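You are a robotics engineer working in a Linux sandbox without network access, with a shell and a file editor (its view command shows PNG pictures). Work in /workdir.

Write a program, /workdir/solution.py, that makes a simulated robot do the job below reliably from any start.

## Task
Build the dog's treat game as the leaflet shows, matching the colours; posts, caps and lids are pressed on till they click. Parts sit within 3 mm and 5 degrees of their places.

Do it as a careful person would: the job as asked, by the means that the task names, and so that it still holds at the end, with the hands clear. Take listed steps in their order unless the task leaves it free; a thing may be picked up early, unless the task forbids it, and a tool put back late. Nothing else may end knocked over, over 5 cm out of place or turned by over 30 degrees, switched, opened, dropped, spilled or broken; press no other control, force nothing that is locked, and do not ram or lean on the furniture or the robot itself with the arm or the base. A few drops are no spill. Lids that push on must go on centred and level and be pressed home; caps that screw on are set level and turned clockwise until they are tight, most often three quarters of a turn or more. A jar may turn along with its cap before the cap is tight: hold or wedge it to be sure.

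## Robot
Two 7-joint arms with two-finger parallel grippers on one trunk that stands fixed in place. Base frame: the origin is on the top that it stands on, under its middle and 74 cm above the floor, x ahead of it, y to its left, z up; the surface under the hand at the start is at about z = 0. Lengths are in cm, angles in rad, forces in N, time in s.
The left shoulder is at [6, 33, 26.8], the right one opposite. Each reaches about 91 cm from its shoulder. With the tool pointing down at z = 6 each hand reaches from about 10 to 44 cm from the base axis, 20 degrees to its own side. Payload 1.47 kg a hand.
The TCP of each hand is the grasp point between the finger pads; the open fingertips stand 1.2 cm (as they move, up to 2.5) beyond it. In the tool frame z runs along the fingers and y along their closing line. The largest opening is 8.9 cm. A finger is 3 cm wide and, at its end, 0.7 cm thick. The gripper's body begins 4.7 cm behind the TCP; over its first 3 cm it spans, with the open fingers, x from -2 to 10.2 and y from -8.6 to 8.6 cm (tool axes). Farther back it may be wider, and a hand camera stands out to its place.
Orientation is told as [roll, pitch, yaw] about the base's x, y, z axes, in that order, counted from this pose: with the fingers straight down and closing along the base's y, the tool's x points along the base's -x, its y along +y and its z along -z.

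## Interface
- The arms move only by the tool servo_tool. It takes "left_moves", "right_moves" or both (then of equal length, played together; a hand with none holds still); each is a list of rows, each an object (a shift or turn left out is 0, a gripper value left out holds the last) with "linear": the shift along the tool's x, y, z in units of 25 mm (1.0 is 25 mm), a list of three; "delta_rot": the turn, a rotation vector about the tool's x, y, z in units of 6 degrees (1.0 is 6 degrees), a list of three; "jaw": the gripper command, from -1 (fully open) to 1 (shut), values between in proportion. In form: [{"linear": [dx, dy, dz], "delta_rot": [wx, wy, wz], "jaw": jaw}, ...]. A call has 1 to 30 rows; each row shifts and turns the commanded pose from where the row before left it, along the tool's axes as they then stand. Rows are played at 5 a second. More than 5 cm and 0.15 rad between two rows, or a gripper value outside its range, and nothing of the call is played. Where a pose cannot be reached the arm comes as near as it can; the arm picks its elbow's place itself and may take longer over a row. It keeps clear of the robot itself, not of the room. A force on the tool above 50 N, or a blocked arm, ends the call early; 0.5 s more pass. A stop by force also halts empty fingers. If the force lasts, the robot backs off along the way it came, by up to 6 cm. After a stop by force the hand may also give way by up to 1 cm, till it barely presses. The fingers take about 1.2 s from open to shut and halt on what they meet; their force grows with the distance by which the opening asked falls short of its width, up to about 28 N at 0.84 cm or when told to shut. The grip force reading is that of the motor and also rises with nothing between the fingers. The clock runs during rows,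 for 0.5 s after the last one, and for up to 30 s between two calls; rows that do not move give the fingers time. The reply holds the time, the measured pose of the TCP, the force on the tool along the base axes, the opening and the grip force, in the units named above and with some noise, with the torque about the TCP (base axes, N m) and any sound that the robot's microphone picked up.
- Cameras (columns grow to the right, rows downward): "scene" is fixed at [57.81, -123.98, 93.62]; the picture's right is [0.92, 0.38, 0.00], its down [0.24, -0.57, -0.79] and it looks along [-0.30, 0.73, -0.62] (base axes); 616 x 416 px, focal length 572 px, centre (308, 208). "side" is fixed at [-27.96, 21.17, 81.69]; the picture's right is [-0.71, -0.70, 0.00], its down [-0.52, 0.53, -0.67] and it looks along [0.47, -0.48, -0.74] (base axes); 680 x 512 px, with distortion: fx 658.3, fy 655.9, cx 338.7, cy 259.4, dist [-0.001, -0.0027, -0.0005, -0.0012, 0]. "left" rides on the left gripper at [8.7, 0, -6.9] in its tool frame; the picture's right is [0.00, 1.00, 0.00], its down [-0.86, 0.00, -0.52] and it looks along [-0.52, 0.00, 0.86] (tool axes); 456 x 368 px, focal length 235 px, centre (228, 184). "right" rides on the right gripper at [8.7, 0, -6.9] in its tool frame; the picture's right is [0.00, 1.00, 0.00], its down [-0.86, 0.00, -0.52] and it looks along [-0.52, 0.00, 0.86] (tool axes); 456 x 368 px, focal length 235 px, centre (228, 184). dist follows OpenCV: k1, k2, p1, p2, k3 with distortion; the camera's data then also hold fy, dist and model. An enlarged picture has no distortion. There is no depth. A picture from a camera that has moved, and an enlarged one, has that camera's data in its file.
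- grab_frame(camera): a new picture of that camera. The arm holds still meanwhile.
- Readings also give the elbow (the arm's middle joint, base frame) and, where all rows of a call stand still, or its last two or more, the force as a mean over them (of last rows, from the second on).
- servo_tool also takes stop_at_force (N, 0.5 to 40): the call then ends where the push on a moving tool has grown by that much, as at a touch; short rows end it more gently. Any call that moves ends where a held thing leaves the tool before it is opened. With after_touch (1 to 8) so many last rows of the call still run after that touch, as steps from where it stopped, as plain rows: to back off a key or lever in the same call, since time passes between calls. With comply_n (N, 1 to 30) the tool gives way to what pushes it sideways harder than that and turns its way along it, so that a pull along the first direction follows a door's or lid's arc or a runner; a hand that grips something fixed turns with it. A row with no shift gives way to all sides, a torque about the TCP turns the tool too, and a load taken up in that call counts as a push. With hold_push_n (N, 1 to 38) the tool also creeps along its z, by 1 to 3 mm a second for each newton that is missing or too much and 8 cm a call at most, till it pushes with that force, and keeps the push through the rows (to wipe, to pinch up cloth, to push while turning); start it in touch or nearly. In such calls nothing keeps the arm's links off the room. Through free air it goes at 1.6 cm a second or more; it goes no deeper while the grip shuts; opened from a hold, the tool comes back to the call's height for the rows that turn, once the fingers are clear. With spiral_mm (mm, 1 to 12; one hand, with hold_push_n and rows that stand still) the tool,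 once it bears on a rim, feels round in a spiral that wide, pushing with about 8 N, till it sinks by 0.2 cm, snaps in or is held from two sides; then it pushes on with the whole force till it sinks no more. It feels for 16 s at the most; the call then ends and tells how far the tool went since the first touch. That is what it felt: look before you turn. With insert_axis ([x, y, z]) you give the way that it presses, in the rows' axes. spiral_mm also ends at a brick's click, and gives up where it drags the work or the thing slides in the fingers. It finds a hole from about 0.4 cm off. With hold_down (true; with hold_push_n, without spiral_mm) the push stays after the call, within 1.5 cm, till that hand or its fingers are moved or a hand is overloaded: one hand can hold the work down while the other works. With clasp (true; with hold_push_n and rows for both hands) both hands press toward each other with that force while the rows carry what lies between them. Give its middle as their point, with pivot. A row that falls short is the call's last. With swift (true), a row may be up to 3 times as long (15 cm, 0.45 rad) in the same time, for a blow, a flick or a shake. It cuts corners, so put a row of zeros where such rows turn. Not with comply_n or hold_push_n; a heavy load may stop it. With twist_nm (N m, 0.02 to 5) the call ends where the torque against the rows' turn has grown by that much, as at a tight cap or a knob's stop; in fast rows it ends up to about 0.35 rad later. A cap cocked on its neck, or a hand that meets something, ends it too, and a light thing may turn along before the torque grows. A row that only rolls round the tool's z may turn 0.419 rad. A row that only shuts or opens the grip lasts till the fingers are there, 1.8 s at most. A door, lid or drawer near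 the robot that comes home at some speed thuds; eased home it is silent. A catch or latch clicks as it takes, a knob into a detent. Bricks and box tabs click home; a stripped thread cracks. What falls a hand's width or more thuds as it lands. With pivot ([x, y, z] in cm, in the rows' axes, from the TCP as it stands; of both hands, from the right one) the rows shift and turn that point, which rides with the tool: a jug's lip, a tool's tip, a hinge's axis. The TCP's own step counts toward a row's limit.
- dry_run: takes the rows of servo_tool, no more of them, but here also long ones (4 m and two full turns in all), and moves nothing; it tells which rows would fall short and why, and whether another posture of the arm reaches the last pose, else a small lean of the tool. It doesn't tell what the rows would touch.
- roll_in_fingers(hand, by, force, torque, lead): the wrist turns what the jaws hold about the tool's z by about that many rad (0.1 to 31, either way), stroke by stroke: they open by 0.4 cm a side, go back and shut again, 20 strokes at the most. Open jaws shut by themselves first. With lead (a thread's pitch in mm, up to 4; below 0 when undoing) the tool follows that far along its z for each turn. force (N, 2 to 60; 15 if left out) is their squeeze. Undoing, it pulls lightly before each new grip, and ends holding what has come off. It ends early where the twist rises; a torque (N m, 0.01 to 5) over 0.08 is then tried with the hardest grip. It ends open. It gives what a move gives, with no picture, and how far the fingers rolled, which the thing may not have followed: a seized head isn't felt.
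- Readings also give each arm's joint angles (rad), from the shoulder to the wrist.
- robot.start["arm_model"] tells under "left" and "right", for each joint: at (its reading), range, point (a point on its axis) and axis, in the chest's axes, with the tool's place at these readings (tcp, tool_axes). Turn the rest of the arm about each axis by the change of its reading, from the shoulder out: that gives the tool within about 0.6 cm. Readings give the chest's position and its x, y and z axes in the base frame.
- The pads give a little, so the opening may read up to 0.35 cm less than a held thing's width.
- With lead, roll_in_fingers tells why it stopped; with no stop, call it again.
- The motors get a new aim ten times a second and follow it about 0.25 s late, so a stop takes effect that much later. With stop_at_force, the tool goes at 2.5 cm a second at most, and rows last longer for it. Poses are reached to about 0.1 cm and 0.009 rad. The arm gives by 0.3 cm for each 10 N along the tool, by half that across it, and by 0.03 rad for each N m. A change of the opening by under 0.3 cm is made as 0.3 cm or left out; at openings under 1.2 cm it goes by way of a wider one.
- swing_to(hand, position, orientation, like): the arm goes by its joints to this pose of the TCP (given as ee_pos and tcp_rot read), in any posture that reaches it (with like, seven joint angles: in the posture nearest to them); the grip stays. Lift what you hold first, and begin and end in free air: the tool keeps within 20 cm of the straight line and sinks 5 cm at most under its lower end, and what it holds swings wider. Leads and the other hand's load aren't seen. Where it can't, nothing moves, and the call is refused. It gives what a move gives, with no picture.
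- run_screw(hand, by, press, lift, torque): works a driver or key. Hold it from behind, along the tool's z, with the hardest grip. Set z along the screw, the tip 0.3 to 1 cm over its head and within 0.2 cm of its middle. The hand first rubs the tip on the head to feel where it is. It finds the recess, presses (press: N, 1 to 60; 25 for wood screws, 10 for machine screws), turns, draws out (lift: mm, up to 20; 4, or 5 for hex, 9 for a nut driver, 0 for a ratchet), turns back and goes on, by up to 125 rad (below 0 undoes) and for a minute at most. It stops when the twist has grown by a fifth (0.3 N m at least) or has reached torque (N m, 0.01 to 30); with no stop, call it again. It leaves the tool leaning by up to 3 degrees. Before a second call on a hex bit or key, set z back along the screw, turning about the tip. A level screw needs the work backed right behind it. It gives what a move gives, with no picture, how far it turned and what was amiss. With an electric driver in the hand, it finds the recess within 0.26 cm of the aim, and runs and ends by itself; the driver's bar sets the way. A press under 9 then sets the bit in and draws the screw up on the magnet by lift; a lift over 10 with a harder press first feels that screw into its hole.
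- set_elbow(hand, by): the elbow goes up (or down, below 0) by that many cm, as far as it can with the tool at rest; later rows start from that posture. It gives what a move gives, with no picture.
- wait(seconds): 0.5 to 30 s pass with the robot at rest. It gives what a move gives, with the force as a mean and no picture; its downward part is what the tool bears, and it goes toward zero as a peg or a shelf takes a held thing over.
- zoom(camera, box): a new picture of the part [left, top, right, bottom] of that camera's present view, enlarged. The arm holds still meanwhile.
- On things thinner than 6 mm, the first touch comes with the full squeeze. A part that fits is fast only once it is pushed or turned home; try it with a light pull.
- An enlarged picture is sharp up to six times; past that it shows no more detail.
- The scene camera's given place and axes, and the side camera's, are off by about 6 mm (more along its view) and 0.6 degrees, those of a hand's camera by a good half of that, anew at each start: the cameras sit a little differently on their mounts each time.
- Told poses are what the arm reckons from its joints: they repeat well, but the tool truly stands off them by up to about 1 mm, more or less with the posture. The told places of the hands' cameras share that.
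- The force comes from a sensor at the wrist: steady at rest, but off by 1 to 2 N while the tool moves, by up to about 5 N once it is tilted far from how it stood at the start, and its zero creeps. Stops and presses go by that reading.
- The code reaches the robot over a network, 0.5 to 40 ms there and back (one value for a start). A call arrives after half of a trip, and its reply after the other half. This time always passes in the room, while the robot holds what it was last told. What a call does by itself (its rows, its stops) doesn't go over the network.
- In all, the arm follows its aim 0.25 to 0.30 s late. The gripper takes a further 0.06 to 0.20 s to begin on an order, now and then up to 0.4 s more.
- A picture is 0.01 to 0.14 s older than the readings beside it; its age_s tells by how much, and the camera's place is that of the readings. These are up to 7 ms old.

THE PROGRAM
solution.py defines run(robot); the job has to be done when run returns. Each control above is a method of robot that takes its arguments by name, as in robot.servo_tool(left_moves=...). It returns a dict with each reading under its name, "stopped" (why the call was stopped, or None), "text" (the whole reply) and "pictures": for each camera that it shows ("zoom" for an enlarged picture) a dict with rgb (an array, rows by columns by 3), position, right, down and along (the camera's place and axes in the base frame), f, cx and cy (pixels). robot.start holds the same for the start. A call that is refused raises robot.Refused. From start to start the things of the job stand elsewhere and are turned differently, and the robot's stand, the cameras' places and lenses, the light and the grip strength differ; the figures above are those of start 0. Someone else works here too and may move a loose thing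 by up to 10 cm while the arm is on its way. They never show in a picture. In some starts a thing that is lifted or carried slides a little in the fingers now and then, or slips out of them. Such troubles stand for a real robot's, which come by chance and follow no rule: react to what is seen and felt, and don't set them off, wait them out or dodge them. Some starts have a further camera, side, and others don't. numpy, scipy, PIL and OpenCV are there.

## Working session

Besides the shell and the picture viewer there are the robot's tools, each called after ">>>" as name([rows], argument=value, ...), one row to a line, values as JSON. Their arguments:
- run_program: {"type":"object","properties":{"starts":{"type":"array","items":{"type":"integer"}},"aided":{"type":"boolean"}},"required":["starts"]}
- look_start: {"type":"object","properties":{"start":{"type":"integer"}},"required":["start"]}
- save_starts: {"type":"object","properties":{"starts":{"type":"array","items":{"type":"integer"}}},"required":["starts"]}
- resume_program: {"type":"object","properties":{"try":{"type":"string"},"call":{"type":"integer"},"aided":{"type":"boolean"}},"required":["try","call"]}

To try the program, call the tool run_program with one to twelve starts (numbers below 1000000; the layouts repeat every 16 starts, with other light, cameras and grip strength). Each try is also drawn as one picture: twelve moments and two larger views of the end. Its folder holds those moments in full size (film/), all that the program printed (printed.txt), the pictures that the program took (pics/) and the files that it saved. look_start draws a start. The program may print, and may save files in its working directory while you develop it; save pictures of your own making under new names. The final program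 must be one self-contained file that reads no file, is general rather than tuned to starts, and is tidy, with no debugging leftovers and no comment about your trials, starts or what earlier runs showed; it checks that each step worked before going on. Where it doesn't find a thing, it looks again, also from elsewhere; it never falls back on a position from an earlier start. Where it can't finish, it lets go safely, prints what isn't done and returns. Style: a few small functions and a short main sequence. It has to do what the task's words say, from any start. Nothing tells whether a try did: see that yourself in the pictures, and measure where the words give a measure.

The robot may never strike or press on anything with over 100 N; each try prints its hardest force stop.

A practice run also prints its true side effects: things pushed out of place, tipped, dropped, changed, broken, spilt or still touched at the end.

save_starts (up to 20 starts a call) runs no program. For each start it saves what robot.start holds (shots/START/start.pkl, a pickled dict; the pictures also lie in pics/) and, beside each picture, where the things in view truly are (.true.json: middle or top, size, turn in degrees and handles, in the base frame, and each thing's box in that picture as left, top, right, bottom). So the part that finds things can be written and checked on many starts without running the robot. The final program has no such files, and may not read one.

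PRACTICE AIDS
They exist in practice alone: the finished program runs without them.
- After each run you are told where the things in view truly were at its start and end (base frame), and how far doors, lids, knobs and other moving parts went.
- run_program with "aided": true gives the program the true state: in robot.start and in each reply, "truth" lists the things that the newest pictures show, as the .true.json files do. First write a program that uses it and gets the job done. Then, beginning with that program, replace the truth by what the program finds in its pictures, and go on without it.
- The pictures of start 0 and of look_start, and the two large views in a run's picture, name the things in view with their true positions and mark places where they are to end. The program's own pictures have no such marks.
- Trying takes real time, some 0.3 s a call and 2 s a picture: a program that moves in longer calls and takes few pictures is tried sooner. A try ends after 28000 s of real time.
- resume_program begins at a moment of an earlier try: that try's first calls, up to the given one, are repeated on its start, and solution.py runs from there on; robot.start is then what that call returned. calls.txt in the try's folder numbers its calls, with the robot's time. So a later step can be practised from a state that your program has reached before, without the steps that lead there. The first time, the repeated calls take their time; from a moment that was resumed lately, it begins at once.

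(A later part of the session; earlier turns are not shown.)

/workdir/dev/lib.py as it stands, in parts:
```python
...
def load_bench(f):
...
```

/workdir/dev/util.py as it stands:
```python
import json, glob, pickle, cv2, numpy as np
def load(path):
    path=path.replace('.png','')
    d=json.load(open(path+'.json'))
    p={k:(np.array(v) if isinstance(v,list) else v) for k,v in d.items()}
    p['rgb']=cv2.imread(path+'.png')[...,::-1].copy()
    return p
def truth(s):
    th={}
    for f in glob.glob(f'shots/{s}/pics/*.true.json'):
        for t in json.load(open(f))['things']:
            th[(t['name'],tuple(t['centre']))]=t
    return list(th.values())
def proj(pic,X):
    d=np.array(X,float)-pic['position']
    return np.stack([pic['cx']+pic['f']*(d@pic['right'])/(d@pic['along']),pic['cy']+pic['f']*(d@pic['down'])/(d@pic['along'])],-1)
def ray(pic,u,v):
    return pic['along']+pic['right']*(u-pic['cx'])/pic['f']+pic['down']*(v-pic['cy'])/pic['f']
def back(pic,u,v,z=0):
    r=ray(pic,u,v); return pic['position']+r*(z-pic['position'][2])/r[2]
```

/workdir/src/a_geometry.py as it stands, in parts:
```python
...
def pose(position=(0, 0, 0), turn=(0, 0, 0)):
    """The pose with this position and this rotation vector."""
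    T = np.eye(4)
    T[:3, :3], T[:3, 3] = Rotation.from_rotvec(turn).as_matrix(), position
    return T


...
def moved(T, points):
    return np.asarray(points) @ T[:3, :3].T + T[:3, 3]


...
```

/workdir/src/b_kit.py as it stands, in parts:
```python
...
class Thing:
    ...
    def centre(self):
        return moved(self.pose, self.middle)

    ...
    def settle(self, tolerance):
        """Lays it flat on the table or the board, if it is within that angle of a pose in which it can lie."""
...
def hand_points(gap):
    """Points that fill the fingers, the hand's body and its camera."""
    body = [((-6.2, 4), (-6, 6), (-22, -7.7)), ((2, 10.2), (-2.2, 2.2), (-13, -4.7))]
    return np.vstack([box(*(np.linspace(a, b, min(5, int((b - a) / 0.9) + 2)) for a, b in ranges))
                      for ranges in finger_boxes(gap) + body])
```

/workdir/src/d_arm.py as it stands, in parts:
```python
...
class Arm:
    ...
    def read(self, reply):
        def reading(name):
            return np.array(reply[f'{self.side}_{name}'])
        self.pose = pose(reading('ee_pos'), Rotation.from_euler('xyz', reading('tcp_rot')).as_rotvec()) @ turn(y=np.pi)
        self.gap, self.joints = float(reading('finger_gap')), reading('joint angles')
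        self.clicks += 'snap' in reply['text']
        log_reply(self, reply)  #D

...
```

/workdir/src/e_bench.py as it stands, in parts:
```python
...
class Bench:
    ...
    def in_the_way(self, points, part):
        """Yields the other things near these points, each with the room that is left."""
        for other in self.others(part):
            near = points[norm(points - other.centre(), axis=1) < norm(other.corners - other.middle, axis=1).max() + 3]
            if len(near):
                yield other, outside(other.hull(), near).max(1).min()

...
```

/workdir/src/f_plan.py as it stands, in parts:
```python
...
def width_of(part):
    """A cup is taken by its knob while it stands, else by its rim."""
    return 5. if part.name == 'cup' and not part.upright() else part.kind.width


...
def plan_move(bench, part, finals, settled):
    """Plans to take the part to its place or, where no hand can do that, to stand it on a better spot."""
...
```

```bash
cd /workdir && cat src/g_steps.py; cat dev/debug.py dev/build.py dev/x3.py
```

```text
# ---------------------------------------------------------------- the steps

def aim(bench, part, finals):
    """Brings an open hand over the part and returns a plan that rests on a close look at it."""
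    plan = plan_move(bench, part, finals, settled=False)
    for _ in range(4):
        arm = plan.arm
        if plan.final and not arm.calibrated:
            bench.calibrate(arm)
        arm.grip(width_of(part) + 2)
        arm.travel(before(plan.grasp))
        view = arm.look()
        if not bench.find(part, [view], part.centre(), 13):
            raise Trouble('it is not where it was')
        for other in bench.others(part)[1:]:
            if not other.base and view.sees(other) > 0.8:
                bench.find(other, [view], other.centre(), 12)
        close = arm.zoom(view, moved(part.pose, part.corners))
        share = fit(part, [close], bench.others(part), ON_TABLE, reach=0.4)
        orient(part, [close])
        log_fit(bench, part, [close], share)  #D
        plan = plan_move(bench, part, finals, settled=True)
        if share > 0.4 and plan.arm is arm and unlike(arm.pose, before(plan.grasp)) < 1:
            return plan
    raise Trouble('it was not made out')


def pick(bench, part, plan):
    """Takes the part, if a last look still shows it between the fingers, and lifts it a little."""
    arm, width, expected = plan.arm, width_of(part), part.pose
    arm.grip(width + 2)
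    arm.go(before(plan.grasp))
    arm.go(plan.grasp @ shift(z=-4), stop_at_force=6)
    share = fit(part, [arm.look()], bench.others(part), ON_TABLE)
    change, part.pose = norm(part.centre() - moved(expected, part.middle)), expected
    log('last look', share, change)  #D
    if share < 0.3 or change > 0.6:
        raise Trouble('it is not where it was')
    arm.go(plan.grasp, step=0.5, stop_at_force=5)
    arm.grip(0)
    if abs(arm.gap - width) > 0.45:
        arm.fail(plan.grasp, f'the fingers closed to {arm.gap:.1f} cm')
    held, part.taken_from = inv(arm.pose) @ part.pose, part.pose
    arm.load, arm.held = part, shift(y=-moved(held, (0, 0, inv(held)[2, 3]))[1]) @ held
    if arm.move(shift(z=3) @ arm.pose, step=1, stop_at_force=8):
        arm.load = None
        arm.fail(plan.grasp, 'it is stuck')


def carry(bench, part, goal):
    """Carries the part just high enough to clear the kit, and higher where the way was not seen to be free."""
    arm = bench.arm
    height = 17 + norm(moved(arm.held, part.corners), axis=1).max()
    if any(bench.crowding(arm, T, part.kind.width, part) > 1 for T in arm.arc(arm.pose, goal, height)[:-1]):
        height = 33
    log('carry', height)  #D
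    arm.travel(goal, height)


def let_go(arm, room):
    arm.load = None
    arm.grip(arm.gap + room)
    arm.go(arm.pose @ shift(z=-4), shift(z=4) @ arm.pose @ shift(z=-4.5), step=2)


def set_down(bench, part, release):
    arm = bench.arm
    carry(bench, part, shift(z=9) @ release)
    arm.raise_elbow()
    arm.go(shift(z=3) @ release, step=2, stop_at_force=6)
    arm.move(shift(z=-0.3) @ release, step=0.25, stop_at_force=2.5)
    log('set down', (arm.pose - release)[:3, 3], arm.joints)  #D
    part.pose = release @ arm.held
    part.settle(0.7)
    let_go(arm, 1.6)


def mate_of(bench, part):
    """The post that a cap goes on, or the tube that a lid goes on."""
    name = {'cap': 'post', 'lid': 'tube'}.get(part.name)
    return next((other for other in bench.parts if other.name == name and other.place[0, 3] == part.place[0, 3]), None)


def sight(bench, part):
    """From above its place, measures how the part lies in the hand and where exactly it has to go."""
    arm, mate = bench.arm, mate_of(bench, part)
    view = arm.look()
    slid = [shift(z=-way) @ part.pose for way in np.arange(0, part.height - part.kind.grip, 0.8)]
    close = arm.zoom(view, np.vstack([moved(T, part.corners) for T in slid]))
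    share = fit_best(part, slid, [close], bench.others(part), IN_HAND, axes=arm.pose)
    if part.name == 'post':
        orient(part, [close])
    log_fit(bench, part, [close], share, inv(arm.pose) @ part.pose, arm.held)  #D
    if share < 0.4 or not part.upright():
        raise Trouble('it was not made out in the hand')
    arm.held = inv(arm.pose) @ part.pose
    below = arm.zoom(view, moved(bench.seat(part), square(3, part.kind.depth)))
    if not bench.fit_board([view, below], spread=(1, 1, 0.1, 0.003, 0.003, 0.1)):
        raise Trouble('the board is not where it was')
    if part.name == 'post':
        fit(bench.board, [below], bench.others(bench.board), (0.2, 0.2, 0.01, 0.001, 0.001, 0.001), 0.2)
        log_fit(bench, bench.board, [below], 0.)  #D
    seat = bench.seat(part)
    if mate:
        share = fit(mate, [below], bench.others(mate), (0.3, 0.3, 0.03, 0.02, 0.003, 0.01), 0.4, seat)
        log_fit(bench, mate, [below], share, inv(bench.seat(mate)) @ mate.pose)  #D
        if share > 0.4:
            seat[:2, 3] = moved(mate.pose, (0, 0, mate.height))[:2]
    return seat


def insert(arm, part, seat, attempt):
    """Dips one edge of the leaning part in, draws it against the wall, rights it and lowers it."""
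    kind, held = part.kind, arm.held
    if kind.symmetry:
        seat = max(alike(part, seat), key=lambda T: np.trace(T.T[:3, :3] @ (arm.pose @ held)[:3, :3]))
    else:
        held = held @ turn(z=heading_of((inv(arm.pose @ held) @ seat)[:, 0]))
    ways = [(1, 0, 0), (-1, 0, 0)] if part.name == 'lid' else list(square(0.5 ** 0.5, 0))
    inward = 1 if arm.stretch(seat @ inv(held))[0] > 35 else -1
    way = np.array(sorted(ways, key=lambda way: inward * norm(moved(seat, way) - arm.shoulder))[attempt % 2])
    edge, lean = shift(*way * abs(kind.edge)), 0.11 * bool(kind.edge)
    mouth = seat @ shift(z=kind.depth) @ edge

    def at(lean, aside, height):
        return (mouth @ shift(*way * aside * np.sign(kind.edge)) @ shift(z=height)
                @ turn(*np.cross((0, 0, 1), way) * lean) @ inv(held @ edge))

    def height():
        return (inv(mouth) @ arm.pose @ held @ edge)[2, 3]

    def where(what):  #D
        T = inv(mouth) @ arm.pose @ held @ edge  #D
        log(what, way, T[:3, 3] * 10, np.degrees(turn_of(T)))  #D
    arm.go(at(0, 0, height()), at(0, 0, 4), at(lean, -0.22, 2), step=2)
    arm.go(at(lean, -0.22, 0.5), step=0.5, stop_at_force=10)
    where('over')  #D
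    if kind.edge:
        arm.move(at(lean, -0.22, -0.45), step=0.1, stop_at_force=3)
        where('dipped')  #D
        dip = height()
        arm.move(at(lean, 0.18, dip), at(0, 0.18, dip), step=0.1, bend=0.02, stop_at_force=10)
        where('righted')  #D
    arm.move(at(0, 0, min(height(), 0.5) - 0.1), at(0, 0, -kind.depth - 0.4), step=0.2,
             stop_at_force=15 if kind.press_gap else 4)
    where('lowered')  #D
    return height() < -0.5 * kind.depth


def put_in(bench, part, release):
    """Brings the held part to its place in the game."""
    arm, clicks = bench.arm, bench.arm.clicks
    back = release[:3, 2] / release[2, 2] if part.kind.press_gap else np.array([0, 0, 1])
    above = shift(*back * part.kind.hover) @ shift(z=part.kind.depth) @ release
    carry(bench, part, above)
    for attempt in range(4):
        if insert(arm, part, sight(bench, part), attempt):
            part.rest_on(bench.board)
            part.clicked = arm.clicks > clicks
            return let_go(arm, 1.2)
        arm.go(shift(z=above[2, 3] - arm.pose[2, 3]) @ arm.pose, above, step=2)
    arm.fail(release, 'it did not go in')


def press_home(bench, part):
    """Presses on the part with the fingertips, harder each time, till it clicks."""
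    arm, gap, clicks = bench.arm, part.kind.press_gap, bench.arm.clicks
    top = np.r_[moved(part.pose, (0, 0, part.height))[:2], part.kind.seat + part.height]
    row = heading_of(bench.board.pose[:, 0])
    quarter = np.pi / 2 * round(wrap(heading_of(arm.pose[:, 0]) - row) / (np.pi / 2))
    home = hand_pose(top + (0, 0, tip_depth(gap)), row + quarter)
    arm.grip(gap)
    arm.travel(shift(z=2) @ home, arm.pose[2, 3])
    for force in (22, 32, 40):
        arm.move(shift(z=-1.8) @ home, step=0.2, stop_at_force=force)
        log('pressed', force, arm.pose[2, 3] - home[2, 3], arm.clicks - clicks)  #D
        if arm.clicks > clicks:
            break
    part.presses += 1
    part.clicked = arm.clicks > clicks
    arm.go(shift(z=6) @ home, step=2)


def seen_in_place(bench, part, views):
    part.pose = seat = min(alike(part, bench.seat(part)), key=lambda T: norm(T - part.pose))
    share = fit(part, views, bench.others(part), SEATED, reach=0.4)
    log_fit(bench, part, views, share)  #D
    good, part.pose = share > 0.5 and bench.in_place(part, 0.3, np.radians(5)), seat
    return good


def move_on(bench, part):
    """Takes the part to its place or stands it up; where a loose thing is in the fingers' way, moves that instead."""
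    plan = aim(bench, part, finals=(True, False))
    fingers = moved(plan.grasp, hand_points(width_of(part) + 2))
    blockers = [other for other, room in bench.in_the_way(fingers, part)
                if room < 0 and not other.base and other is not bench.board]
    if blockers:
        part = blockers[0]
        log('BLOCKER', part)  #D
        plan = aim(bench, part, finals=(False,))
    pick(bench, part, plan)
    (put_in if plan.final else set_down)(bench, part, plan.release)


def build_in(bench, part):
    """Puts the part in its place, presses it home and checks it there."""
    log('=====', part)  #D
    for _ in range(6):
        if not part.base:
            move_on(bench, part)
    if not part.base:
        raise Trouble('it did not stand up')
    if part.kind.press_gap and not part.clicked:
        press_home(bench, part)
    arm = bench.arm
    view = arm.look()
    bench.fit_board([view])
    if not seen_in_place(bench, part, [arm.zoom(view, moved(bench.seat(part), part.corners))]):
        raise Trouble('it does not sit in its place')
    if part.kind.press_gap and not part.clicked:
        if part.presses < 3:
            raise Trouble('it did not click')
        print(f'{part}: it is pressed right down, but no click was heard')
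    arm.go(shift(z=max(0, 26 - arm.pose[2, 3])) @ arm.pose)
    arm.raise_elbow()
    part.done = True


def withdraw(bench):
    """After trouble: lifts the hand clear, and puts back what it still holds."""
    arm = bench.arm
    arm.call('wait', seconds=1.5)
    if not arm.load and 0.5 < arm.gap < 7:
        arm.grip(arm.gap + 1.5)
    if arm.pose[2, 3] < 28:
        back = arm.pose @ shift(z=0 if arm.load else -4)
        arm.move(back, shift(z=min(31 - back[2, 3], arm.headroom(back))) @ back, step=2)
    arm.untangle()
    arm.raise_elbow()
    if arm.load:
        set_down(bench, arm.load, arm.load.taken_from @ inv(arm.held))


def persist(bench, step, part=None, tries=8):
    """Does the step, starting afresh after any trouble; tells whether it got done."""
    for arm in bench.arms:
        arm.mishaps.clear()
    for attempt in range(tries + 1):
        try:
            if attempt:
                withdraw(bench)
            if attempt < tries:
                if part and (attempt or part.pose is None):
                    locate(bench, part)
                step(bench, part) if part else step(bench)
                return True
        except Trouble as trouble:
            print(f'{part or "the kit"}: {trouble}')
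            log_trouble(bench, part, trouble)  #D
    return False


def check(bench):
    """Takes a last look from two sides, and marks as lost what has left its place."""
    bench.arm.grip(0)
    bench.look_at_board()
    views = bench.close_ups(moved(bench.board.pose, box((-14.5, 14.5), (-8.5, 8.5), (0, 14))))
    bench.fit_board(views)
    lost = [part for part in bench.parts if part.name not in ('post', 'tube') and not seen_in_place(bench, part, views)]
    log('out of place', *lost)  #D
    for part in lost:
        part.base, part.local, part.done = None, None, False


def clear_hands(bench):
    bench.use(bench.arm).park(bench.board.centre())


def run(robot):
    bench = Bench(robot)
    if persist(bench, survey, tries=3):
        for _ in range(3):
            if not all(part.done or persist(bench, build_in, part) for part in bench.parts):
                break
            persist(bench, check, tries=2)
            if all(part.done for part in bench.parts):
                break
        persist(bench, clear_hands, tries=2)
    missing = [str(part) for part in bench.parts if not part.done]
    print('Not done: ' + ', '.join(missing) if missing else 'The game is built.')


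# ---- debugging
np.set_printoptions(precision=2,suppress=True,linewidth=200)
_L={'n':0,'t':0,'truth':[],'pic':0}
def log(*a):
    with open('log.txt','a') as f: f.write(' '.join(f'{x:.2f}' if isinstance(x,(float,np.floating)) else str(x) for x in a)+'\n')
def log_reply(arm,r):
    _L['t']=r['time_s']; _L['truth']=r.get('truth') or _L['truth']
    extra=[l for l in r['text'].split('\n') if not l.startswith(('left','right','chest','time_s','truth','stopped')) and l.strip()]
    h=arm.side
    with open('moves.txt','a') as f: f.write(f"t={r['time_s']} {h} p={r[h+'_ee_pos']} F={r[h+'_force']} gap={r[h+'_finger_gap']} q={r[h+'_joint angles']} el={r[h+'_elbow']} {(r['stopped'] or '')[:200]} {extra}\n")
    if (r['stopped'] and 'as much as was asked' not in r['stopped']) or any('heard' in e for e in extra): log('   !',f"t={r['time_s']}",(r['stopped'] or '')[:110],[e[:80] for e in extra if 'heard' in e])
def log_fit(bench,thing,views,share,*Ts):
    _L['pic']+=1
    log(f"fit#{_L['pic']} t={_L['t']}",thing,share,thing.centre(),np.degrees(heading_of(thing.pose[:,0])),*[f"{T[:3,3]}{np.degrees(turn_of(T if T[2,2]>0 else turn(x=np.pi)@T))}" for T in Ts])
    if thing.name!='board' and _L['truth'] and len(views)==3:
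        t=min(_L['truth'],key=lambda t:norm(thing.centre()-t['centre'])); log('    truth',t['name'],thing.centre()-t['centre'],t['tilt'],round(np.degrees(np.arccos(np.clip(thing.pose[2,2],-1,1)))))
    v=views[-1]; im=np.clip(v.rgb,0,255).astype(np.uint8)[...,::-1].copy()
    for c,P,n in v.outline(thing,bench.others(thing)):
        for u in v.project(moved(thing.pose,P)): cv2.circle(im,tuple(int(k) for k in np.round(u)),1,(255,0,255),-1)
    cv2.imwrite(f"fit{_L['pic']:03d}.jpg",im)
def log_trouble(bench,part,trouble):
    import pickle
    _L['n']+=1
    log('TROUBLE',_L['n'],f"t={_L['t']}",part,trouble)
    def vw(v): return dict(told=v.told,f=v.f,centre=v.centre,size=v.size,free=np.packbits(v.free>0.5),side=v.arm and v.arm.side)
    pickle.dump(dict(board=bench.board.pose,parts=[(p.pose,bool(p.base),p.clicked) for p in bench.parts],part=part and bench.parts.index(part),truth=_L['truth'],
        arms=[{k:v for k,v in vars(a).items() if k not in ('robot','load')} for a in bench.arms],views=[vw(v) for v in bench.overviews]),open(f"trouble{_L['n']}.pkl",'wb'))
import sys,glob
s=''.join(open(f).read() for f in sorted(glob.glob('/workdir/src/*.py')))
if 'final' in sys.argv: s=''.join(l for l in s.splitlines(True) if not l.rstrip().endswith('#D'))
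else: s+=open('/workdir/dev/debug.py').read()
for f in sys.argv[1:]:
    if f.endswith('.py'): s+='\n\n'+open(f).read()
open('/workdir/solution.py','w').write(s); compile(s,'solution.py','exec'); print(len(s.splitlines()),'lines')
# practice only: opens the fingers in mid-carry
CHANCE=0.4
_carry=carry; _done=set(); _rng=[None]
def carry(bench,part,goal):
    if _rng[0] is None: _rng[0]=np.random.default_rng(int(abs(bench.robot.start['pictures']['scene']['position'][0])*1000)+SEED)
    rng=_rng[0]; arm=bench.arm
    if id(part) not in _done:
        _done.add(id(part))
        if rng.random()<CHANCE:
            poses=arm.arc(arm.pose,goal,17+norm(moved(arm.held,part.corners),axis=1).max())
            rows=rows_along([arm.pose,*poses],3.5,0.13)
            n=int(rng.integers(0,len(rows))); rows=(rows+[{}]*3)[:n+2]; rows[n]=dict(rows[n],jaw=float(1-2*(arm.gap+1.5)/8.9))
            arm.load=None; arm.play(rows); arm.call('wait',seconds=0.5); arm.grip(0)
            log('DROP',part,n,arm.pose[:3,3]); part.pose=pose(arm.pose[:3,3]*(1,1,0))
            raise Trouble('test drop')
    _carry(bench,part,goal)
SEED=0
```

```bash
cd /workdir && cat dev/lib.py dev/t4.py dev/t10.py dev/brief.sh; ls runs | tail -30; ls runs/018_start12 | head -50
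```

```text
import sys,os,glob,json,time
sys.path.insert(0,'/workdir/dev')
from util import load, truth
exec(''.join(open(f).read() for f in sorted(glob.glob('/workdir/src/*.py'))))
np.set_printoptions(precision=2,suppress=True,linewidth=160)
def yaw_of(T): return np.degrees(np.arctan2(T[1,0],T[0,0]))
def draw(view,things,sc=2,others=()):
    im=cv2.resize(np.clip(view.rgb,0,255).astype(np.uint8)[...,::-1],None,fx=sc,fy=sc,interpolation=cv2.INTER_CUBIC).copy()
    things=[t for t in things if t.pose is not None]
    for t in things:
        for c,P,n in view.outline(t,[o for o in [*things,*others] if o is not t]):
            for u in view.project(moved(t.pose,P)): cv2.circle(im,tuple(np.round((u+0.5)*sc-0.5).astype(int)),1 if sc>1.5 else 0,(255,0,255),-1)
    return im
def tile(ims,cols,out='dev/a.png'):
    H=max(i.shape[0] for i in ims);W=max(i.shape[1] for i in ims)
    M=np.zeros(((len(ims)+cols-1)//cols*H,cols*W,3),np.uint8)
    for k,i in enumerate(ims): M[k//cols*H:k//cols*H+i.shape[0],k%cols*W:k%cols*W+i.shape[1]]=i
    cv2.imwrite(out,M)
def log(*a): print(*[f'{x:.2f}' if isinstance(x,(float,np.floating)) else x for x in a])
def load_bench(f):
    import pickle
    d=pickle.load(open(f,'rb')); b=object.__new__(Bench); b.board,b.parts=Thing('board','wood'),parts_in_order(); b.board.pose=d['board']
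    for p,(T,base,c) in zip(b.parts,d['parts']):
        p.base=b.board if base else None; p.clicked=c
        if T is not None: p.pose=T
    b.arms=[]
    for a in d['arms']:
        x=object.__new__(Arm); vars(x).update(a); b.arms.append(x)
    b.arm=b.arms[1]; b.overviews=[]
    for v in d['views']:
        x=object.__new__(View); vars(x).update(v); x.arm={'left':b.arms[0],'right':b.arms[1],None:None}[v['side']]
        x.free=np.float32(np.unpackbits(v['free'])[:np.prod(v['size'])].reshape(v['size'][::-1])); b.overviews.append(x)
    return b,(b.parts[d['part']] if d['part'] is not None else None),d['truth']
MOUNT=pose((8.7,0,-6.9),Rotation.from_matrix(np.array([[0,1,0],[-0.857,0,-0.515],[-0.515,0,0.857]]).T).as_rotvec())
def load_view(b,f,gap=0.,wide=None):
    p=load(f); w=load(wide) if wide else p
    arm=b.arms[0 if 'left' in (wide or f) else 1]; arm.pose=camera_pose(w)@inv(MOUNT); arm.gap=gap
    return View(p,arm)
exec(open('/workdir/dev/lib.py').read())
def log(*a):
    global last; last=a
class R:
    class Refused(Exception): pass
Arm.read=lambda s,r:None; Arm.reaches=lambda s,p:True; Arm.arc=lambda *a:[]; Arm.park=lambda s,c:setattr(s,'parked',True)
R.start=None
class Free:
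    free=np.ones((3,3),np.float32)
    def project(s,p): return np.ones((len(p),2))
for s in map(int,sys.argv[1:]):
    t0=time.time(); b=Bench(R); b.overviews=[Free()]; b.arms[0].parked=True
    f=sorted(glob.glob(f'runs/*_start{s}/trouble1.pkl'))
    if f: b.overviews=load_bench(f[-1])[0].overviews
    for a in b.arms: a.pose=np.eye(4)
    tr=truth(s)
    def P(q): return pose([*q['centre'][:2],0],(0,0,np.radians(q['yaw'])))
    b.board.pose=P([t for t in tr if 'board' in t['name']][0])
    for p in b.parts:
        q=[t for t in tr if t['name'].replace('post cap','cap').replace('treat ','')==str(p)][0]; tr.remove(q); p.pose=P(q)
    out=[]
    for p in b.parts:
        try:
            pl=plan_move(b,p,(True,False),False); pl.arm.parked=False
            if last[3]>2.5 or pl.arm.side=='left' or not pl.final: out.append(f"{p.name}{p.colour[0]}/{pl.arm.side[0]}:{last[3]:.0f}{'' if pl.final else 'TABLE'}(t{np.arccos(min(1,-pl.grasp[2,2])):.2f},w{last[6][3]:.1f})")
        except Trouble as t: out.append(f'{p}:FAIL')
        p.base=b.board; p.pose=b.seat(p)
    print(s,'*' if f else '',*out,f'{time.time()-t0:.0f}s')
exec(open('/workdir/dev/lib.py').read())
b,p,tr=load_bench(sys.argv[1])
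for a in b.arms: a.mishaps=[]
if len(sys.argv)>2: exec(sys.argv[2])
print(p,p.centre(),p.pose[:3,2],[ (a.side,a.parked) for a in b.arms])
for arm in b.arms:
  rows=[]
  for T,c in grasps(p):
    s=arm.strain(T); rows.append((c+s,c,s,T))
  for tot,c,s,T in sorted(rows,key=lambda r:r[0])[:14]:
    if tot<np.inf:
        pts=moved(T,hand_points(hold(p)[0]+2))
        print(arm.side,f'{c:.1f} {s:.1f} crowd {b.crowding(arm,T,hold(p)[0]+2,p):.1f} low {pts[:,2].min():.2f}',arm.polar(T))
#!/bin/bash
# brief.sh run [starts]: the story of each try in a few lines
r=$1; shift
for d in $( [ $# -gt 0 ] && for s in "$@"; do echo runs/${r}_start$s; done || ls -d runs/${r}_start* ); do
echo "## $d  $(grep ===== $d/log.txt | uniq | wc -l) parts  $(tail -1 $d/calls.txt)"
grep -E "DROP|TROUBLE|truth|False \[|out of place|   ! " $d/log.txt | grep -v "heard: snap" | grep -v "t=[0-9.]*  \['heard: thud" | sed -E 's/stopped in row [0-9]+ //; s/; the commanded.*//; s/ +/ /g' | cut -c1-150 | uniq
grep -A3 Traceback $d/printed.txt >/dev/null && tail -4 $d/printed.txt
done
014_start0
014_start10
014_start14
014_start2
014_start3
014_start5
014_start6
014_start7
014_start8
014_start9
015_start14
016_start1
016_start14
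016_start5
016_start9
017_start0
017_start12
017_start14
017_start3
017_start7
017_start9
018_start10
018_start12
018_start13
018_start14
018_start2
018_start3
018_start7
018_start9
019_start7
calls.txt
film
film.png
fit001.jpg
fit002.jpg
fit003.jpg
fit004.jpg
fit005.jpg
fit006.jpg
fit007.jpg
fit008.jpg
fit009.jpg
fit010.jpg
fit011.jpg
fit012.jpg
fit013.jpg
fit014.jpg
fit015.jpg
fit016.jpg
fit017.jpg
fit018.jpg
fit019.jpg
fit020.jpg
fit021.jpg
fit022.jpg
fit023.jpg
fit024.jpg
fit025.jpg
fit026.jpg
fit027.jpg
fit028.jpg
fit029.jpg
fit030.jpg
fit031.jpg
fit032.jpg
fit033.jpg
fit034.jpg
fit035.jpg
fit036.jpg
fit037.jpg
fit038.jpg
fit039.jpg
fit040.jpg
fit041.jpg
fit042.jpg
fit043.jpg
fit044.jpg
fit045.jpg
fit046.jpg
fit047.jpg
```

```bash
cd /workdir && cat > dev/t12.py <<'EOF'
exec(open('/workdir/dev/lib.py').read())
Arm.reaches=lambda s,p:True; Arm.park=lambda s,c:setattr(s,'parked',True)
for f in sys.argv[1:]:
    b,p,tr=load_bench(f)
    for a in b.arms: a.mishaps=[]; a.load=None
    t0=time.time(); print('##',f,p,p.centre(),p.pose[:3,2],bool(p.base))
    try:
        pl=plan_move(b,p,(True,False),False)
        fingers=moved(pl.grasp,hand_points(width_of(p)+2))
        print('   room',[(str(o),round(r,2)) for o,r in b.in_the_way(fingers,p)])
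    except Trouble as t: print('FAIL',t)
    print(f'   {time.time()-t0:.1f}s')
EOF
python3 dev/t12.py runs/018_start12/trouble9.pkl runs/018_start9/trouble6.pkl runs/018_start3/trouble8.pkl runs/018_start14/trouble2.pkl runs/018_start7/trouble8.pkl; python3 dev/t4.py 2 6 3
```

```text
## runs/018_start12/trouble9.pkl orange lid [41.49 -8.79  2.5 ] [-0.83 -0.56 -0.01] False
plan orange lid right 22.39 False [42.07  0.6   3.56 -0.01  0.    0.  ] [42.    0.6   3.56  1.3  -0.   -0.  ]
   room [('board', np.float64(8.6)), ('red post', np.float64(5.27))]
   0.6s
## runs/018_start9/trouble6.pkl blue post [  0.64 -16.94   1.51] [-1.   -0.03  0.  ] False
plan blue post left 29.26 False [51.   -1.76  2.76 -1.35  0.   -0.01] [36.   -0.6   2.74 -1.3  -0.    0.  ]
   room []
   0.6s
## runs/018_start3/trouble8.pkl tube [24.96 -1.73  2.64] [-0.74 -0.67 -0.09] False
plan tube left 42.17 False [39.28 -1.04  3.89 -1.36 -0.    0.  ] [49.   -0.32  3.89 -0.   -0.   -0.  ]
   room [('board', np.float64(0.93)), ('blue post', np.float64(1.55)), ('green cup', np.float64(0.56))]
   0.4s
## runs/018_start14/trouble2.pkl red post [ 1.9  12.85  1.66] [-0.62  0.79 -0.03] False
plan red post right 32.43 False [46.39  1.66  3.14  0.57 -0.27  0.44] [49.   -1.22  6.37  1.3   1.04 -0.29]
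   room []
   0.6s
## runs/018_start7/trouble8.pkl green cup [ 37.26 -50.8    2.3 ] [0. 0. 1.] False
plan green cup right 8.83 True [35.24 -0.52  6.15 -0.   -0.   -0.6 ] [12.61  0.18  7.94 -1.73 -0.59  0.09]
   room [('blue post', np.float64(3.7)), ('blue cap', np.float64(2.75))]
   1.2s
2 * tubep/r:4(t0.30,w1.1) cupg/r:4(t0.00,w2.2) cupg/r:5(t0.00,w-0.7) 4s
6  tubep/r:3(t0.30,w1.2) cupg/r:3(t0.00,w2.4) 2s
3 * postr/l:5(t0.00,w0.7) posty/l:6(t0.45,w0.8) postb/l:0(t0.00,w0.9) tubep/l:0(t0.00,w0.7) tubep/r:5(t0.15,w-0.6) capr/l:6(t0.00,w0.7) capy/l:7(t0.45,w0.8) capb/l:3(t0.00,w0.9) lido/l:4(t0.15,w0.7) lido/l:9(t0.60,w0.9) cupg/l:2(t0.00,w1.6) cupg/l:2(t0.15,w1.7) cupg/l:2(t0.00,w1.9) 2s
```

```bash
cd /workdir && cat > dev/t12.py <<'EOF'
exec(open('/workdir/dev/lib.py').read())
Arm.reaches=lambda s,p:True; Arm.park=lambda s,c:setattr(s,'parked',True)
for f in sys.argv[1:]:
    b,p,tr=load_bench(f)
    for a in b.arms: a.mishaps=[]; a.load=None
    t0=time.time(); print('##',f,p,p.centre(),p.pose[:3,2],bool(p.base))
    try:
      for i in range(6):
        pl=plan_move(b,p,(True,False),False); pl.arm.parked=False
        if pl.final: break
        p.pose=pl.release@inv(pl.grasp)@p.pose; p.settle(0.7); print('   ->',p.centre(),p.pose[:3,2])
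    except Trouble as t: print('FAIL',t)
    print(f'   {time.time()-t0:.1f}s')
EOF
python3 dev/t12.py runs/018_start12/trouble9.pkl runs/018_start9/trouble6.pkl runs/018_start3/trouble8.pkl runs/018_start14/trouble2.pkl
```

```text
## runs/018_start12/trouble9.pkl orange lid [41.49 -8.79  2.5 ] [-0.83 -0.56 -0.01] False
plan orange lid right 22.39 False [42.07  0.6   3.56 -0.01  0.    0.  ] [42.    0.6   3.56  1.3  -0.   -0.  ]
   -> [40.37 -8.43  2.5 ] [ 0.32 -0.95 -0.  ]
plan orange lid right 11.43 False [41.76  0.58  3.42 -1.82  0.5  -0.13] [42.    0.6   2.59  1.3   1.01 -0.28]
   -> [40.37 -8.41  0.75] [-0.  0.  1.]
plan orange lid right 1.29 True [42.26  0.62  2.51  0.23 -0.   -0.  ] [26.27  0.63 15.48  1.14 -0.   -0.  ]
   1.5s
## runs/018_start9/trouble6.pkl blue post [  0.64 -16.94   1.51] [-1.   -0.03  0.  ] False
plan blue post left 29.26 False [51.   -1.76  2.76 -1.35  0.   -0.01] [36.   -0.6   2.74 -1.3  -0.    0.  ]
   -> [37.14 16.84  1.49] [-0.32 -0.95  0.  ]
plan blue post left 12.70 False [36.29 -0.63  3.11 -1.27  0.5   0.15] [36.   -0.6  11.42 -1.3  -1.01 -0.28]
   -> [35.19 11.13  5.99] [-0. -0.  1.]
plan blue post right 3.32 True [52.91  0.99 11.43  0.26 -0.   -0.  ] [32.86  0.07 12.19 -1.23  0.01 -0.  ]
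   1.4s
## runs/018_start3/trouble8.pkl tube [24.96 -1.73  2.64] [-0.74 -0.67 -0.09] False
plan tube left 42.17 False [39.28 -1.04  3.89 -1.36 -0.    0.  ] [49.   -0.32  3.89 -0.   -0.   -0.  ]
   -> [53.76 17.17  2.2 ] [ 0.95 -0.31 -0.  ]
plan tube left 25.96 False [49.99 -0.32  3.18 -0.   -0.    0.52] [49.   -0.32  4.67  0.   -0.   -1.05]
   -> [53.44 17.28  5.  ] [0. 0. 1.]
plan tube left 0.63 True [49.98 -0.32  8.93  1.2  -0.   -0.  ] [57.96 -0.7  12.98  0.74 -0.    0.  ]
   0.8s
## runs/018_start14/trouble2.pkl red post [ 1.9  12.85  1.66] [-0.62  0.79 -0.03] False
plan red post right 32.43 False [46.39  1.66  3.14  0.57 -0.27  0.44] [49.   -1.22  6.37  1.3   1.04 -0.29]
   -> [ 24.33 -78.9    5.99] [-0. -0.  1.]
plan red post right 0.10 True [49.42 -1.19 11.43 -0.3  -0.    0.  ] [27.31  0.63 12.3  -0.66 -0.01 -0.  ]
   0.7s
```

```bash
cd /workdir && python3 dev/build.py
```

```text
1345 lines
```

>>> run_program(starts=[51,55,58,60,61,62,50,54])

```text
start 51: the program ran to its end; ended at 906 s after 633 calls; force stops 0; side effects: none; picture: runs/020_start51/film.png
truly, at the start (base frame, cm): treat game board middle [45.2, -0.8, 1.4], turned -178.0 degrees; green cup middle [22.8, -10.5, 2.3], turned 19.0 degrees; green cup middle [20.9, -0.6, 2.3], turned 19.0 degrees; green cup middle [5.1, 9.0, 2.3], turned -20.0 degrees; treat tube middle [22.2, 13.1, 5.0], turned 158.0 degrees; treat tube middle [12.1, 20.8, 5.0], turned 178.0 degrees; red post middle [69.6, 23.4, 6.0], turned -176.0 degrees; red post cap middle [71.7, 12.4, 1.0], turned -146.0 degrees; yellow post middle [79.2, 10.2, 6.0], turned 150.0 degrees; yellow post cap middle [79.0, 3.6, 1.0], turned 159.0 degrees; blue post middle [61.4, 17.6, 6.0], turned 154.0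 degrees; blue post cap middle [65.3, 5.8, 1.0], turned 179.0 degrees; orange lid middle [69.0, -0.8, 0.8], turned -6.0 degrees; orange lid middle [79.7, -6.1, 0.8], turned -12.0 degrees; leaflet middle [55.3, -25.9, 13.3], turned -167.0 degrees
truly, at the end (base frame, cm): treat game board middle [45.2, -0.5, 1.4], turned -178.0 degrees; green cup middle [22.8, -10.5, 2.3], turned 19.0 degrees; green cup middle [20.9, -0.6, 2.3], turned 19.0 degrees; green cup middle [5.1, 9.0, 2.3], turned -20.0 degrees; treat tube middle [50.1, -4.3, 9.1], turned -178.0 degrees; treat tube middle [40.7, -4.7, 9.1], turned 2.0 degrees; red post middle [54.9, -4.2, 6.9], turned -178.0 degrees; red post cap middle [54.9, -4.2, 12.7], turned -178.0 degrees; yellow post middle [45.3, -4.5, 6.9], turned -178.0 degrees; yellow post cap middle [45.3, -4.5, 12.7], turned -178.0 degrees; blue post middle [35.7, -4.8, 6.9], turned -179.0 degrees; blue post cap middle [35.7, -4.8, 12.7], turned -89.0 degrees; orange lid middle [50.1, -4.3, 13.8], turned 33.0 degrees; orange lid middle [40.7, -4.7, 13.8], turned 34.0 degrees
orange lid: it did not click
orange lid: it does not sit in its place
orange lid: it does not sit in its place
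orange lid: it does not sit in its place
orange lid: it does not sit in its place
orange lid: it does not sit in its place
orange lid: it does not sit in its place
orange lid: it does not sit in its place
Not done: orange lid, green cup, green cup, green cup

start 55: the program ran to its end; ended at 1090 s after 726 calls; force stops 0; side effects: none; picture: runs/020_start55/film.png
truly, at the start (base frame, cm): treat game board middle [24.6, -23.3, 1.4], turned -103.0 degrees; green cup middle [33.8, -45.8, 2.3], turned 106.0 degrees; green cup middle [22.3, -47.2, 2.3], turned 97.0 degrees; green cup middle [39.9, -58.5, 2.3], turned 108.0 degrees; treat tube middle [14.1, -49.5, 5.0], turned -105.0 degrees; treat tube middle [21.9, -62.7, 5.0], turned -78.0 degrees; red post middle [12.3, 11.4, 6.0], turned -73.0 degrees; red post cap middle [23.7, 15.0, 1.0], turned -122.0 degrees; yellow post middle [11.7, 2.5, 6.0], turned -120.0 degrees; yellow post cap middle [41.4, -5.9, 1.0], turned -70.0 degrees; blue post middle [21.4, -2.9, 6.0], turned -90.0 degrees; blue post cap middle [29.1, -0.6, 1.0], turned -88.0 degrees; orange lid middle [43.2, 2.1, 0.8], turned 85.0 degrees; orange lid middle [33.4, 10.6, 0.8], turned 118.0 degrees; leaflet middle [59.7, -24.2, 13.3], turned -93.0 degrees
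truly, at the end (base frame, cm): treat game board middle [24.9, -23.2, 1.4], turned -104.0 degrees; green cup middle [18.4, -31.4, 4.2], turned 27.0 degrees; green cup middle [23.0, -12.8, 4.2], turned -60.0 degrees; green cup middle [20.8, -22.0, 4.2], turned -110.0 degrees; treat tube middle [27.6, -29.0, 9.1], turned 76.0 degrees; treat tube middle [29.9, -19.5, 9.1], turned 76.0 degrees; red post middle [31.1, -14.9, 6.9], turned -105.0 degrees; red post cap middle [31.1, -14.9, 12.7], turned -105.0 degrees; yellow post middle [28.7, -24.2, 6.9], turned -105.0 degrees; yellow post cap middle [28.7, -24.2, 12.7], turned -15.0 degrees; blue post middle [26.4, -33.5, 6.9], turned -105.0 degrees; blue post cap middle [26.4, -33.5, 12.7], turned -104.0 degrees; orange lid middle [27.6, -29.0, 13.8], turned 125.0 degrees; orange lid middle [29.9, -19.5, 13.8], turned 140.0 degrees
yellow cap: it is not where it was
green cup: it did not go in
green cup: stopped in row 3 (right hand): the force on the tool changed by as much as was asked; the commanded pose now lies on the row's line, as far along as the tool got
The game is built.

start 58: the program ran to its end; ended at 831 s after 564 calls; force stops 0; side effects: none; picture: runs/020_start58/film.png
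truly, at the start (base frame, cm): treat game board middle [23.8, -23.0, 1.4], turned -81.0 degrees; green cup middle [29.3, -43.3, 2.3], turned 101.0 degrees; green cup middle [35.5, -56.5, 2.3], turned 71.0 degrees; green cup middle [30.6, -66.9, 2.3], turned 81.0 degrees; treat tube middle [18.5, -46.7, 5.0], turned -70.0 degrees; treat tube middle [21.8, -64.2, 5.0], turned -118.0 degrees; red post middle [17.4, 15.8, 6.0], turned -114.0 degrees; red post cap middle [15.7, 6.2, 1.0], turned -51.0 degrees; yellow post middle [8.7, 2.8, 6.0], turned -57.0 degrees; yellow post cap middle [24.3, 4.5, 1.0], turned -85.0 degrees; blue post middle [12.5, -3.2, 6.0], turned -115.0 degrees; blue post cap middle [20.0, -1.6, 1.0], turned -84.0 degrees; orange lid middle [43.5, -0.8, 0.8], turned 98.0 degrees; orange lid middle [26.4, 14.3, 0.8], turned 107.0 degrees; leaflet middle [62.0, -23.5, 13.3], turned -98.0 degrees
truly, at the end (base frame, cm): treat game board middle [23.6, -23.0, 1.4], turned -81.0 degrees; green cup middle [21.0, -33.2, 4.2], turned 45.0 degrees; green cup middle [19.5, -23.6, 4.2], turned 37.0 degrees; green cup middle [17.9, -14.2, 4.2], turned -74.0 degrees; treat tube middle [28.4, -27.2, 9.1], turned 100.0 degrees; treat tube middle [26.8, -17.6, 9.1], turned 99.0 degrees; red post middle [26.0, -12.9, 6.9], turned -81.0 degrees; red post cap middle [26.0, -12.9, 12.8], turned 9.0 degrees; yellow post middle [27.6, -22.4, 6.9], turned -81.0 degrees; yellow post cap middle [27.6, -22.4, 12.7], turned -81.0 degrees; blue post middle [29.1, -31.8, 6.9], turned 99.0 degrees; blue post cap middle [29.1, -31.8, 12.7], turned 100.0 degrees; orange lid middle [28.4, -27.2, 13.8], turned 163.0 degrees; orange lid middle [26.8, -17.6, 13.8], turned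 141.0 degrees
green cup: it does not sit in its place
The game is built.

start 60: the program ran to its end; ended at 767 s after 521 calls; force stops 0; side effects: none; picture: runs/020_start60/film.png
truly, at the start (base frame, cm): treat game board middle [24.1, -23.1, 1.4], turned -79.0 degrees; green cup middle [30.7, -44.8, 2.3], turned 97.0 degrees; green cup middle [31.8, -56.4, 2.3], turned 90.0 degrees; green cup middle [42.1, -64.8, 2.3], turned 105.0 degrees; treat tube middle [21.9, -48.2, 5.0], turned -98.0 degrees; treat tube middle [13.6, -63.8, 5.0], turned -114.0 degrees; red post middle [10.1, 0.3, 6.0], turned -111.0 degrees; red post cap middle [24.1, 13.1, 1.0], turned -93.0 degrees; yellow post middle [17.0, 8.7, 6.0], turned -114.0 degrees; yellow post cap middle [29.3, 3.2, 1.0], turned -63.0 degrees; blue post middle [17.6, -0.8, 6.0], turned -77.0 degrees; blue post cap middle [39.2, -9.8, 1.0], turned -109.0 degrees; orange lid middle [47.8, -3.0, 0.8], turned 78.0 degrees; orange lid middle [37.2, 14.5, 0.8], turned 83.0 degrees; leaflet middle [56.4, -37.3, 13.3], turned -107.0 degrees
truly, at the end (base frame, cm): treat game board middle [24.1, -23.0, 1.4], turned -79.0 degrees; green cup middle [20.0, -23.8, 4.2], turned -18.0 degrees; green cup middle [18.1, -14.3, 4.2], turned -68.0 degrees; green cup middle [21.8, -33.2, 4.2], turned -112.0 degrees; treat tube middle [29.0, -27.1, 9.1], turned 101.0 degrees; treat tube middle [27.2, -17.6, 9.1], turned 101.0 degrees; red post middle [26.2, -12.8, 6.9], turned -79.0 degrees; red post cap middle [26.2, -12.8, 12.7], turned -79.0 degrees; yellow post middle [28.0, -22.3, 6.9], turned -79.0 degrees; yellow post cap middle [28.0, -22.3, 12.7], turned 11.0 degrees; blue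 post middle [29.9, -31.7, 6.9], turned 101.0 degrees; blue post cap middle [29.9, -31.7, 12.7], turned 101.0 degrees; orange lid middle [29.0, -27.1, 13.8], turned 149.0 degrees; orange lid middle [27.2, -17.6, 13.8], turned 120.0 degrees
The game is built.

start 61: the program ran to its end; ended at 815 s after 557 calls; force stops 0; side effects: none; picture: runs/020_start61/film.png
truly, at the start (base frame, cm): treat game board middle [25.8, -22.1, 1.4], turned -92.0 degrees; green cup middle [36.1, -43.4, 2.3], turned 86.0 degrees; green cup middle [31.0, -56.7, 2.3], turned 86.0 degrees; green cup middle [30.9, -68.8, 2.3], turned 93.0 degrees; treat tube middle [19.6, -45.2, 5.0], turned -87.0 degrees; treat tube middle [22.0, -57.2, 5.0], turned -82.0 degrees; red post middle [8.4, 6.3, 6.0], turned -56.0 degrees; red post cap middle [17.0, 7.8, 1.0], turned -98.0 degrees; yellow post middle [9.1, -7.3, 6.0], turned -124.0 degrees; yellow post cap middle [20.1, -3.2, 1.0], turned -94.0 degrees; blue post middle [8.5, -15.0, 6.0], turned -67.0 degrees; blue post cap middle [29.9, 1.0, 1.0], turned -88.0 degrees; orange lid middle [41.3, 2.3, 0.8], turned 72.0 degrees; orange lid middle [40.3, 10.6, 0.8], turned 64.0 degrees; leaflet middle [55.0, -24.7, 13.3], turned -81.0 degrees
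truly, at the end (base frame, cm): treat game board middle [25.9, -21.9, 1.4], turned -92.0 degrees; green cup middle [21.5, -31.3, 4.2], turned -116.0 degrees; green cup middle [22.0, -12.1, 4.2], turned -92.0 degrees; green cup middle [21.7, -21.6, 4.2], turned -88.0 degrees; treat tube middle [29.8, -26.9, 9.1], turned 88.0 degrees; treat tube middle [30.1, -17.1, 9.1], turned 88.0 degrees; red post middle [30.2, -12.4, 6.9], turned -92.0 degrees; red post cap middle [30.2, -12.4, 12.8], turned -92.0 degrees; yellow post middle [29.9, -22.0, 6.9], turned -92.0 degrees; yellow post cap middle [29.9, -22.0, 12.7], turned -92.0 degrees; blue post middle [29.6, -31.6, 6.9], turned -93.0 degrees; blue post cap middle [29.6, -31.6, 12.7], turned -92.0 degrees; orange lid middle [29.8, -26.9, 13.8], turned 128.0 degrees; orange lid middle [30.1, -17.1, 13.8], turned 91.0 degrees
orange lid: it is not where it was
The game is built.

start 62: the program ran to its end; ended at 857 s after 572 calls; force stops 0; side effects: none; picture: runs/020_start62/film.png
truly, at the start (base frame, cm): treat game board middle [24.0, -26.5, 1.4], turned -92.0 degrees; green cup middle [38.2, -35.4, 2.3], turned 62.0 degrees; green cup middle [39.3, -44.3, 2.3], turned 94.0 degrees; green cup middle [33.6, -66.2, 2.3], turned 117.0 degrees; treat tube middle [16.8, -48.6, 5.0], turned -58.0 degrees; treat tube middle [14.1, -62.6, 5.0], turned -85.0 degrees; red post middle [12.4, 9.9, 6.0], turned -83.0 degrees; red post cap middle [21.5, 11.0, 1.0], turned -113.0 degrees; yellow post middle [9.3, -6.2, 6.0], turned -61.0 degrees; yellow post cap middle [41.3, -6.8, 1.0], turned -77.0 degrees; blue post middle [15.0, -7.2, 6.0], turned -61.0 degrees; blue post cap middle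 [22.6, -6.9, 1.0], turned -103.0 degrees; orange lid middle [37.5, 3.0, 0.8], turned 98.0 degrees; orange lid middle [46.2, 9.8, 0.8], turned 105.0 degrees; leaflet middle [59.2, -32.8, 13.3], turned -83.0 degrees
truly, at the end (base frame, cm): treat game board middle [24.2, -26.5, 1.4], turned -92.0 degrees; green cup middle [20.0, -26.5, 4.2], turned -8.0 degrees; green cup middle [19.7, -36.1, 4.2], turned 43.0 degrees; green cup middle [20.4, -16.7, 4.2], turned -57.0 degrees; treat tube middle [28.4, -21.9, 9.1], turned 88.0 degrees; treat tube middle [28.1, -31.4, 9.1], turned 88.0 degrees; red post middle [28.6, -17.0, 6.9], turned -92.0 degrees; red post cap middle [28.6, -17.0, 12.7], turned -92.0 degrees; yellow post middle [28.2, -26.6, 6.9], turned -92.0 degrees; yellow post cap middle [28.2, -26.6, 12.7], turned -2.0 degrees; blue post middle [27.9, -36.2, 6.9], turned 88.0 degrees; blue post cap middle [27.9, -36.2, 12.7], turned 88.0 degrees; orange lid middle [28.1, -31.4, 13.8], turned 124.0 degrees; orange lid middle [28.5, -21.9, 13.8], turned 135.0 degrees
green cup: it is not where it was
The game is built.

start 50: the program ran to its end; ended at 818 s after 558 calls; force stops 0; side effects: none; picture: runs/020_start50/film.png
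truly, at the start (base frame, cm): treat game board middle [27.7, -22.5, 1.4], turned -83.0 degrees; green cup middle [22.8, -48.1, 2.3], turned 89.0 degrees; green cup middle [40.2, -56.3, 2.3], turned 123.0 degrees; green cup middle [34.4, -65.0, 2.3], turned 92.0 degrees; treat tube middle [14.2, -46.1, 5.0], turned -98.0 degrees; treat tube middle [17.2, -61.5, 5.0], turned -114.0 degrees; red post middle [8.6, 5.0, 6.0], turned -65.0 degrees; red post cap middle [26.1, 14.6, 1.0], turned -114.0 degrees; yellow post middle [12.9, -5.1, 6.0], turned -69.0 degrees; yellow post cap middle [25.6, 7.9, 1.0], turned -66.0 degrees; blue post middle [9.9, -11.3, 6.0], turned -129.0 degrees; blue post cap middle [18.9, -0.9, 1.0], turned -62.0 degrees; orange lid middle [30.9, -1.8, 0.8], turned 94.0 degrees; orange lid middle [35.7, 13.8, 0.8], turned 70.0 degrees; leaflet middle [56.6, -22.7, 13.3], turned -97.0 degrees
truly, at the end (base frame, cm): treat game board middle [27.7, -22.1, 1.4], turned -83.0 degrees; green cup middle [22.2, -13.0, 4.2], turned -86.0 degrees; green cup middle [24.7, -32.2, 4.2], turned 122.0 degrees; green cup middle [23.5, -22.5, 4.2], turned -66.0 degrees; treat tube middle [32.3, -26.3, 9.1], turned 97.0 degrees; treat tube middle [31.1, -16.9, 9.1], turned 97.0 degrees; red post middle [30.5, -12.1, 6.9], turned -83.0 degrees; red post cap middle [30.5, -12.1, 12.7], turned -83.0 degrees; yellow post middle [31.7, -21.6, 6.9], turned -83.0 degrees; yellow post cap middle [31.7, -21.6, 12.7], turned 7.0 degrees; blue post middle [32.9, -31.2, 6.9], turned 97.0 degrees; blue post cap middle [32.8, -31.2, 12.8], turned -173.0 degrees; orange lid middle [32.3, -26.3, 13.8], turned 108.0 degrees; orange lid middle [31.1, -16.9, 13.8], turned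 107.0 degrees
The game is built.

start 54: the program ran to its end; ended at 772 s after 526 calls; force stops 0; side effects: none; picture: runs/020_start54/film.png
truly, at the start (base frame, cm): treat game board middle [31.4, -28.8, 1.4], turned -93.0 degrees; green cup middle [28.0, -52.5, 2.3], turned 51.0 degrees; green cup middle [38.0, -55.6, 2.3], turned 65.0 degrees; green cup middle [34.7, -64.8, 2.3], turned 90.0 degrees; treat tube middle [10.1, -46.7, 5.0], turned -74.0 degrees; treat tube middle [15.4, -63.3, 5.0], turned -104.0 degrees; red post middle [8.2, -4.6, 6.0], turned -102.0 degrees; red post cap middle [28.2, 8.6, 1.0], turned -97.0 degrees; yellow post middle [18.5, 1.6, 6.0], turned -87.0 degrees; yellow post cap middle [21.9, -8.3, 1.0], turned -88.0 degrees; blue post middle [16.0, -18.4, 6.0], turned -78.0 degrees; blue post cap middle [29.6, -4.8, 1.0], turned -83.0 degrees; orange lid middle [44.2, -7.1, 0.8], turned 59.0 degrees; orange lid middle [28.3, 2.3, 0.8], turned 89.0 degrees; leaflet middle [60.3, -33.5, 13.3], turned -89.0 degrees
truly, at the end (base frame, cm): treat game board middle [31.3, -28.7, 1.4], turned -94.0 degrees; green cup middle [26.5, -38.0, 4.2], turned 30.0 degrees; green cup middle [27.2, -28.4, 4.2], turned -114.0 degrees; green cup middle [27.8, -18.8, 4.2], turned -70.0 degrees; treat tube middle [35.0, -33.8, 9.1], turned 86.0 degrees; treat tube middle [35.6, -24.3, 9.1], turned 86.0 degrees; red post middle [35.9, -19.4, 6.9], turned -94.0 degrees; red post cap middle [35.9, -19.4, 12.7], turned -94.0 degrees; yellow post middle [35.3, -29.0, 6.9], turned -95.0 degrees; yellow post cap middle [35.3, -29.0, 12.7], turned -4.0 degrees; blue post middle [34.7, -38.6, 6.9], turned 86.0 degrees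; blue post cap middle [34.7, -38.6, 12.7], turned 86.0 degrees; orange lid middle [35.1, -33.8, 13.8], turned 121.0 degrees; orange lid middle [35.6, -24.3, 13.8], turned 115.0 degrees
The game is built.
```

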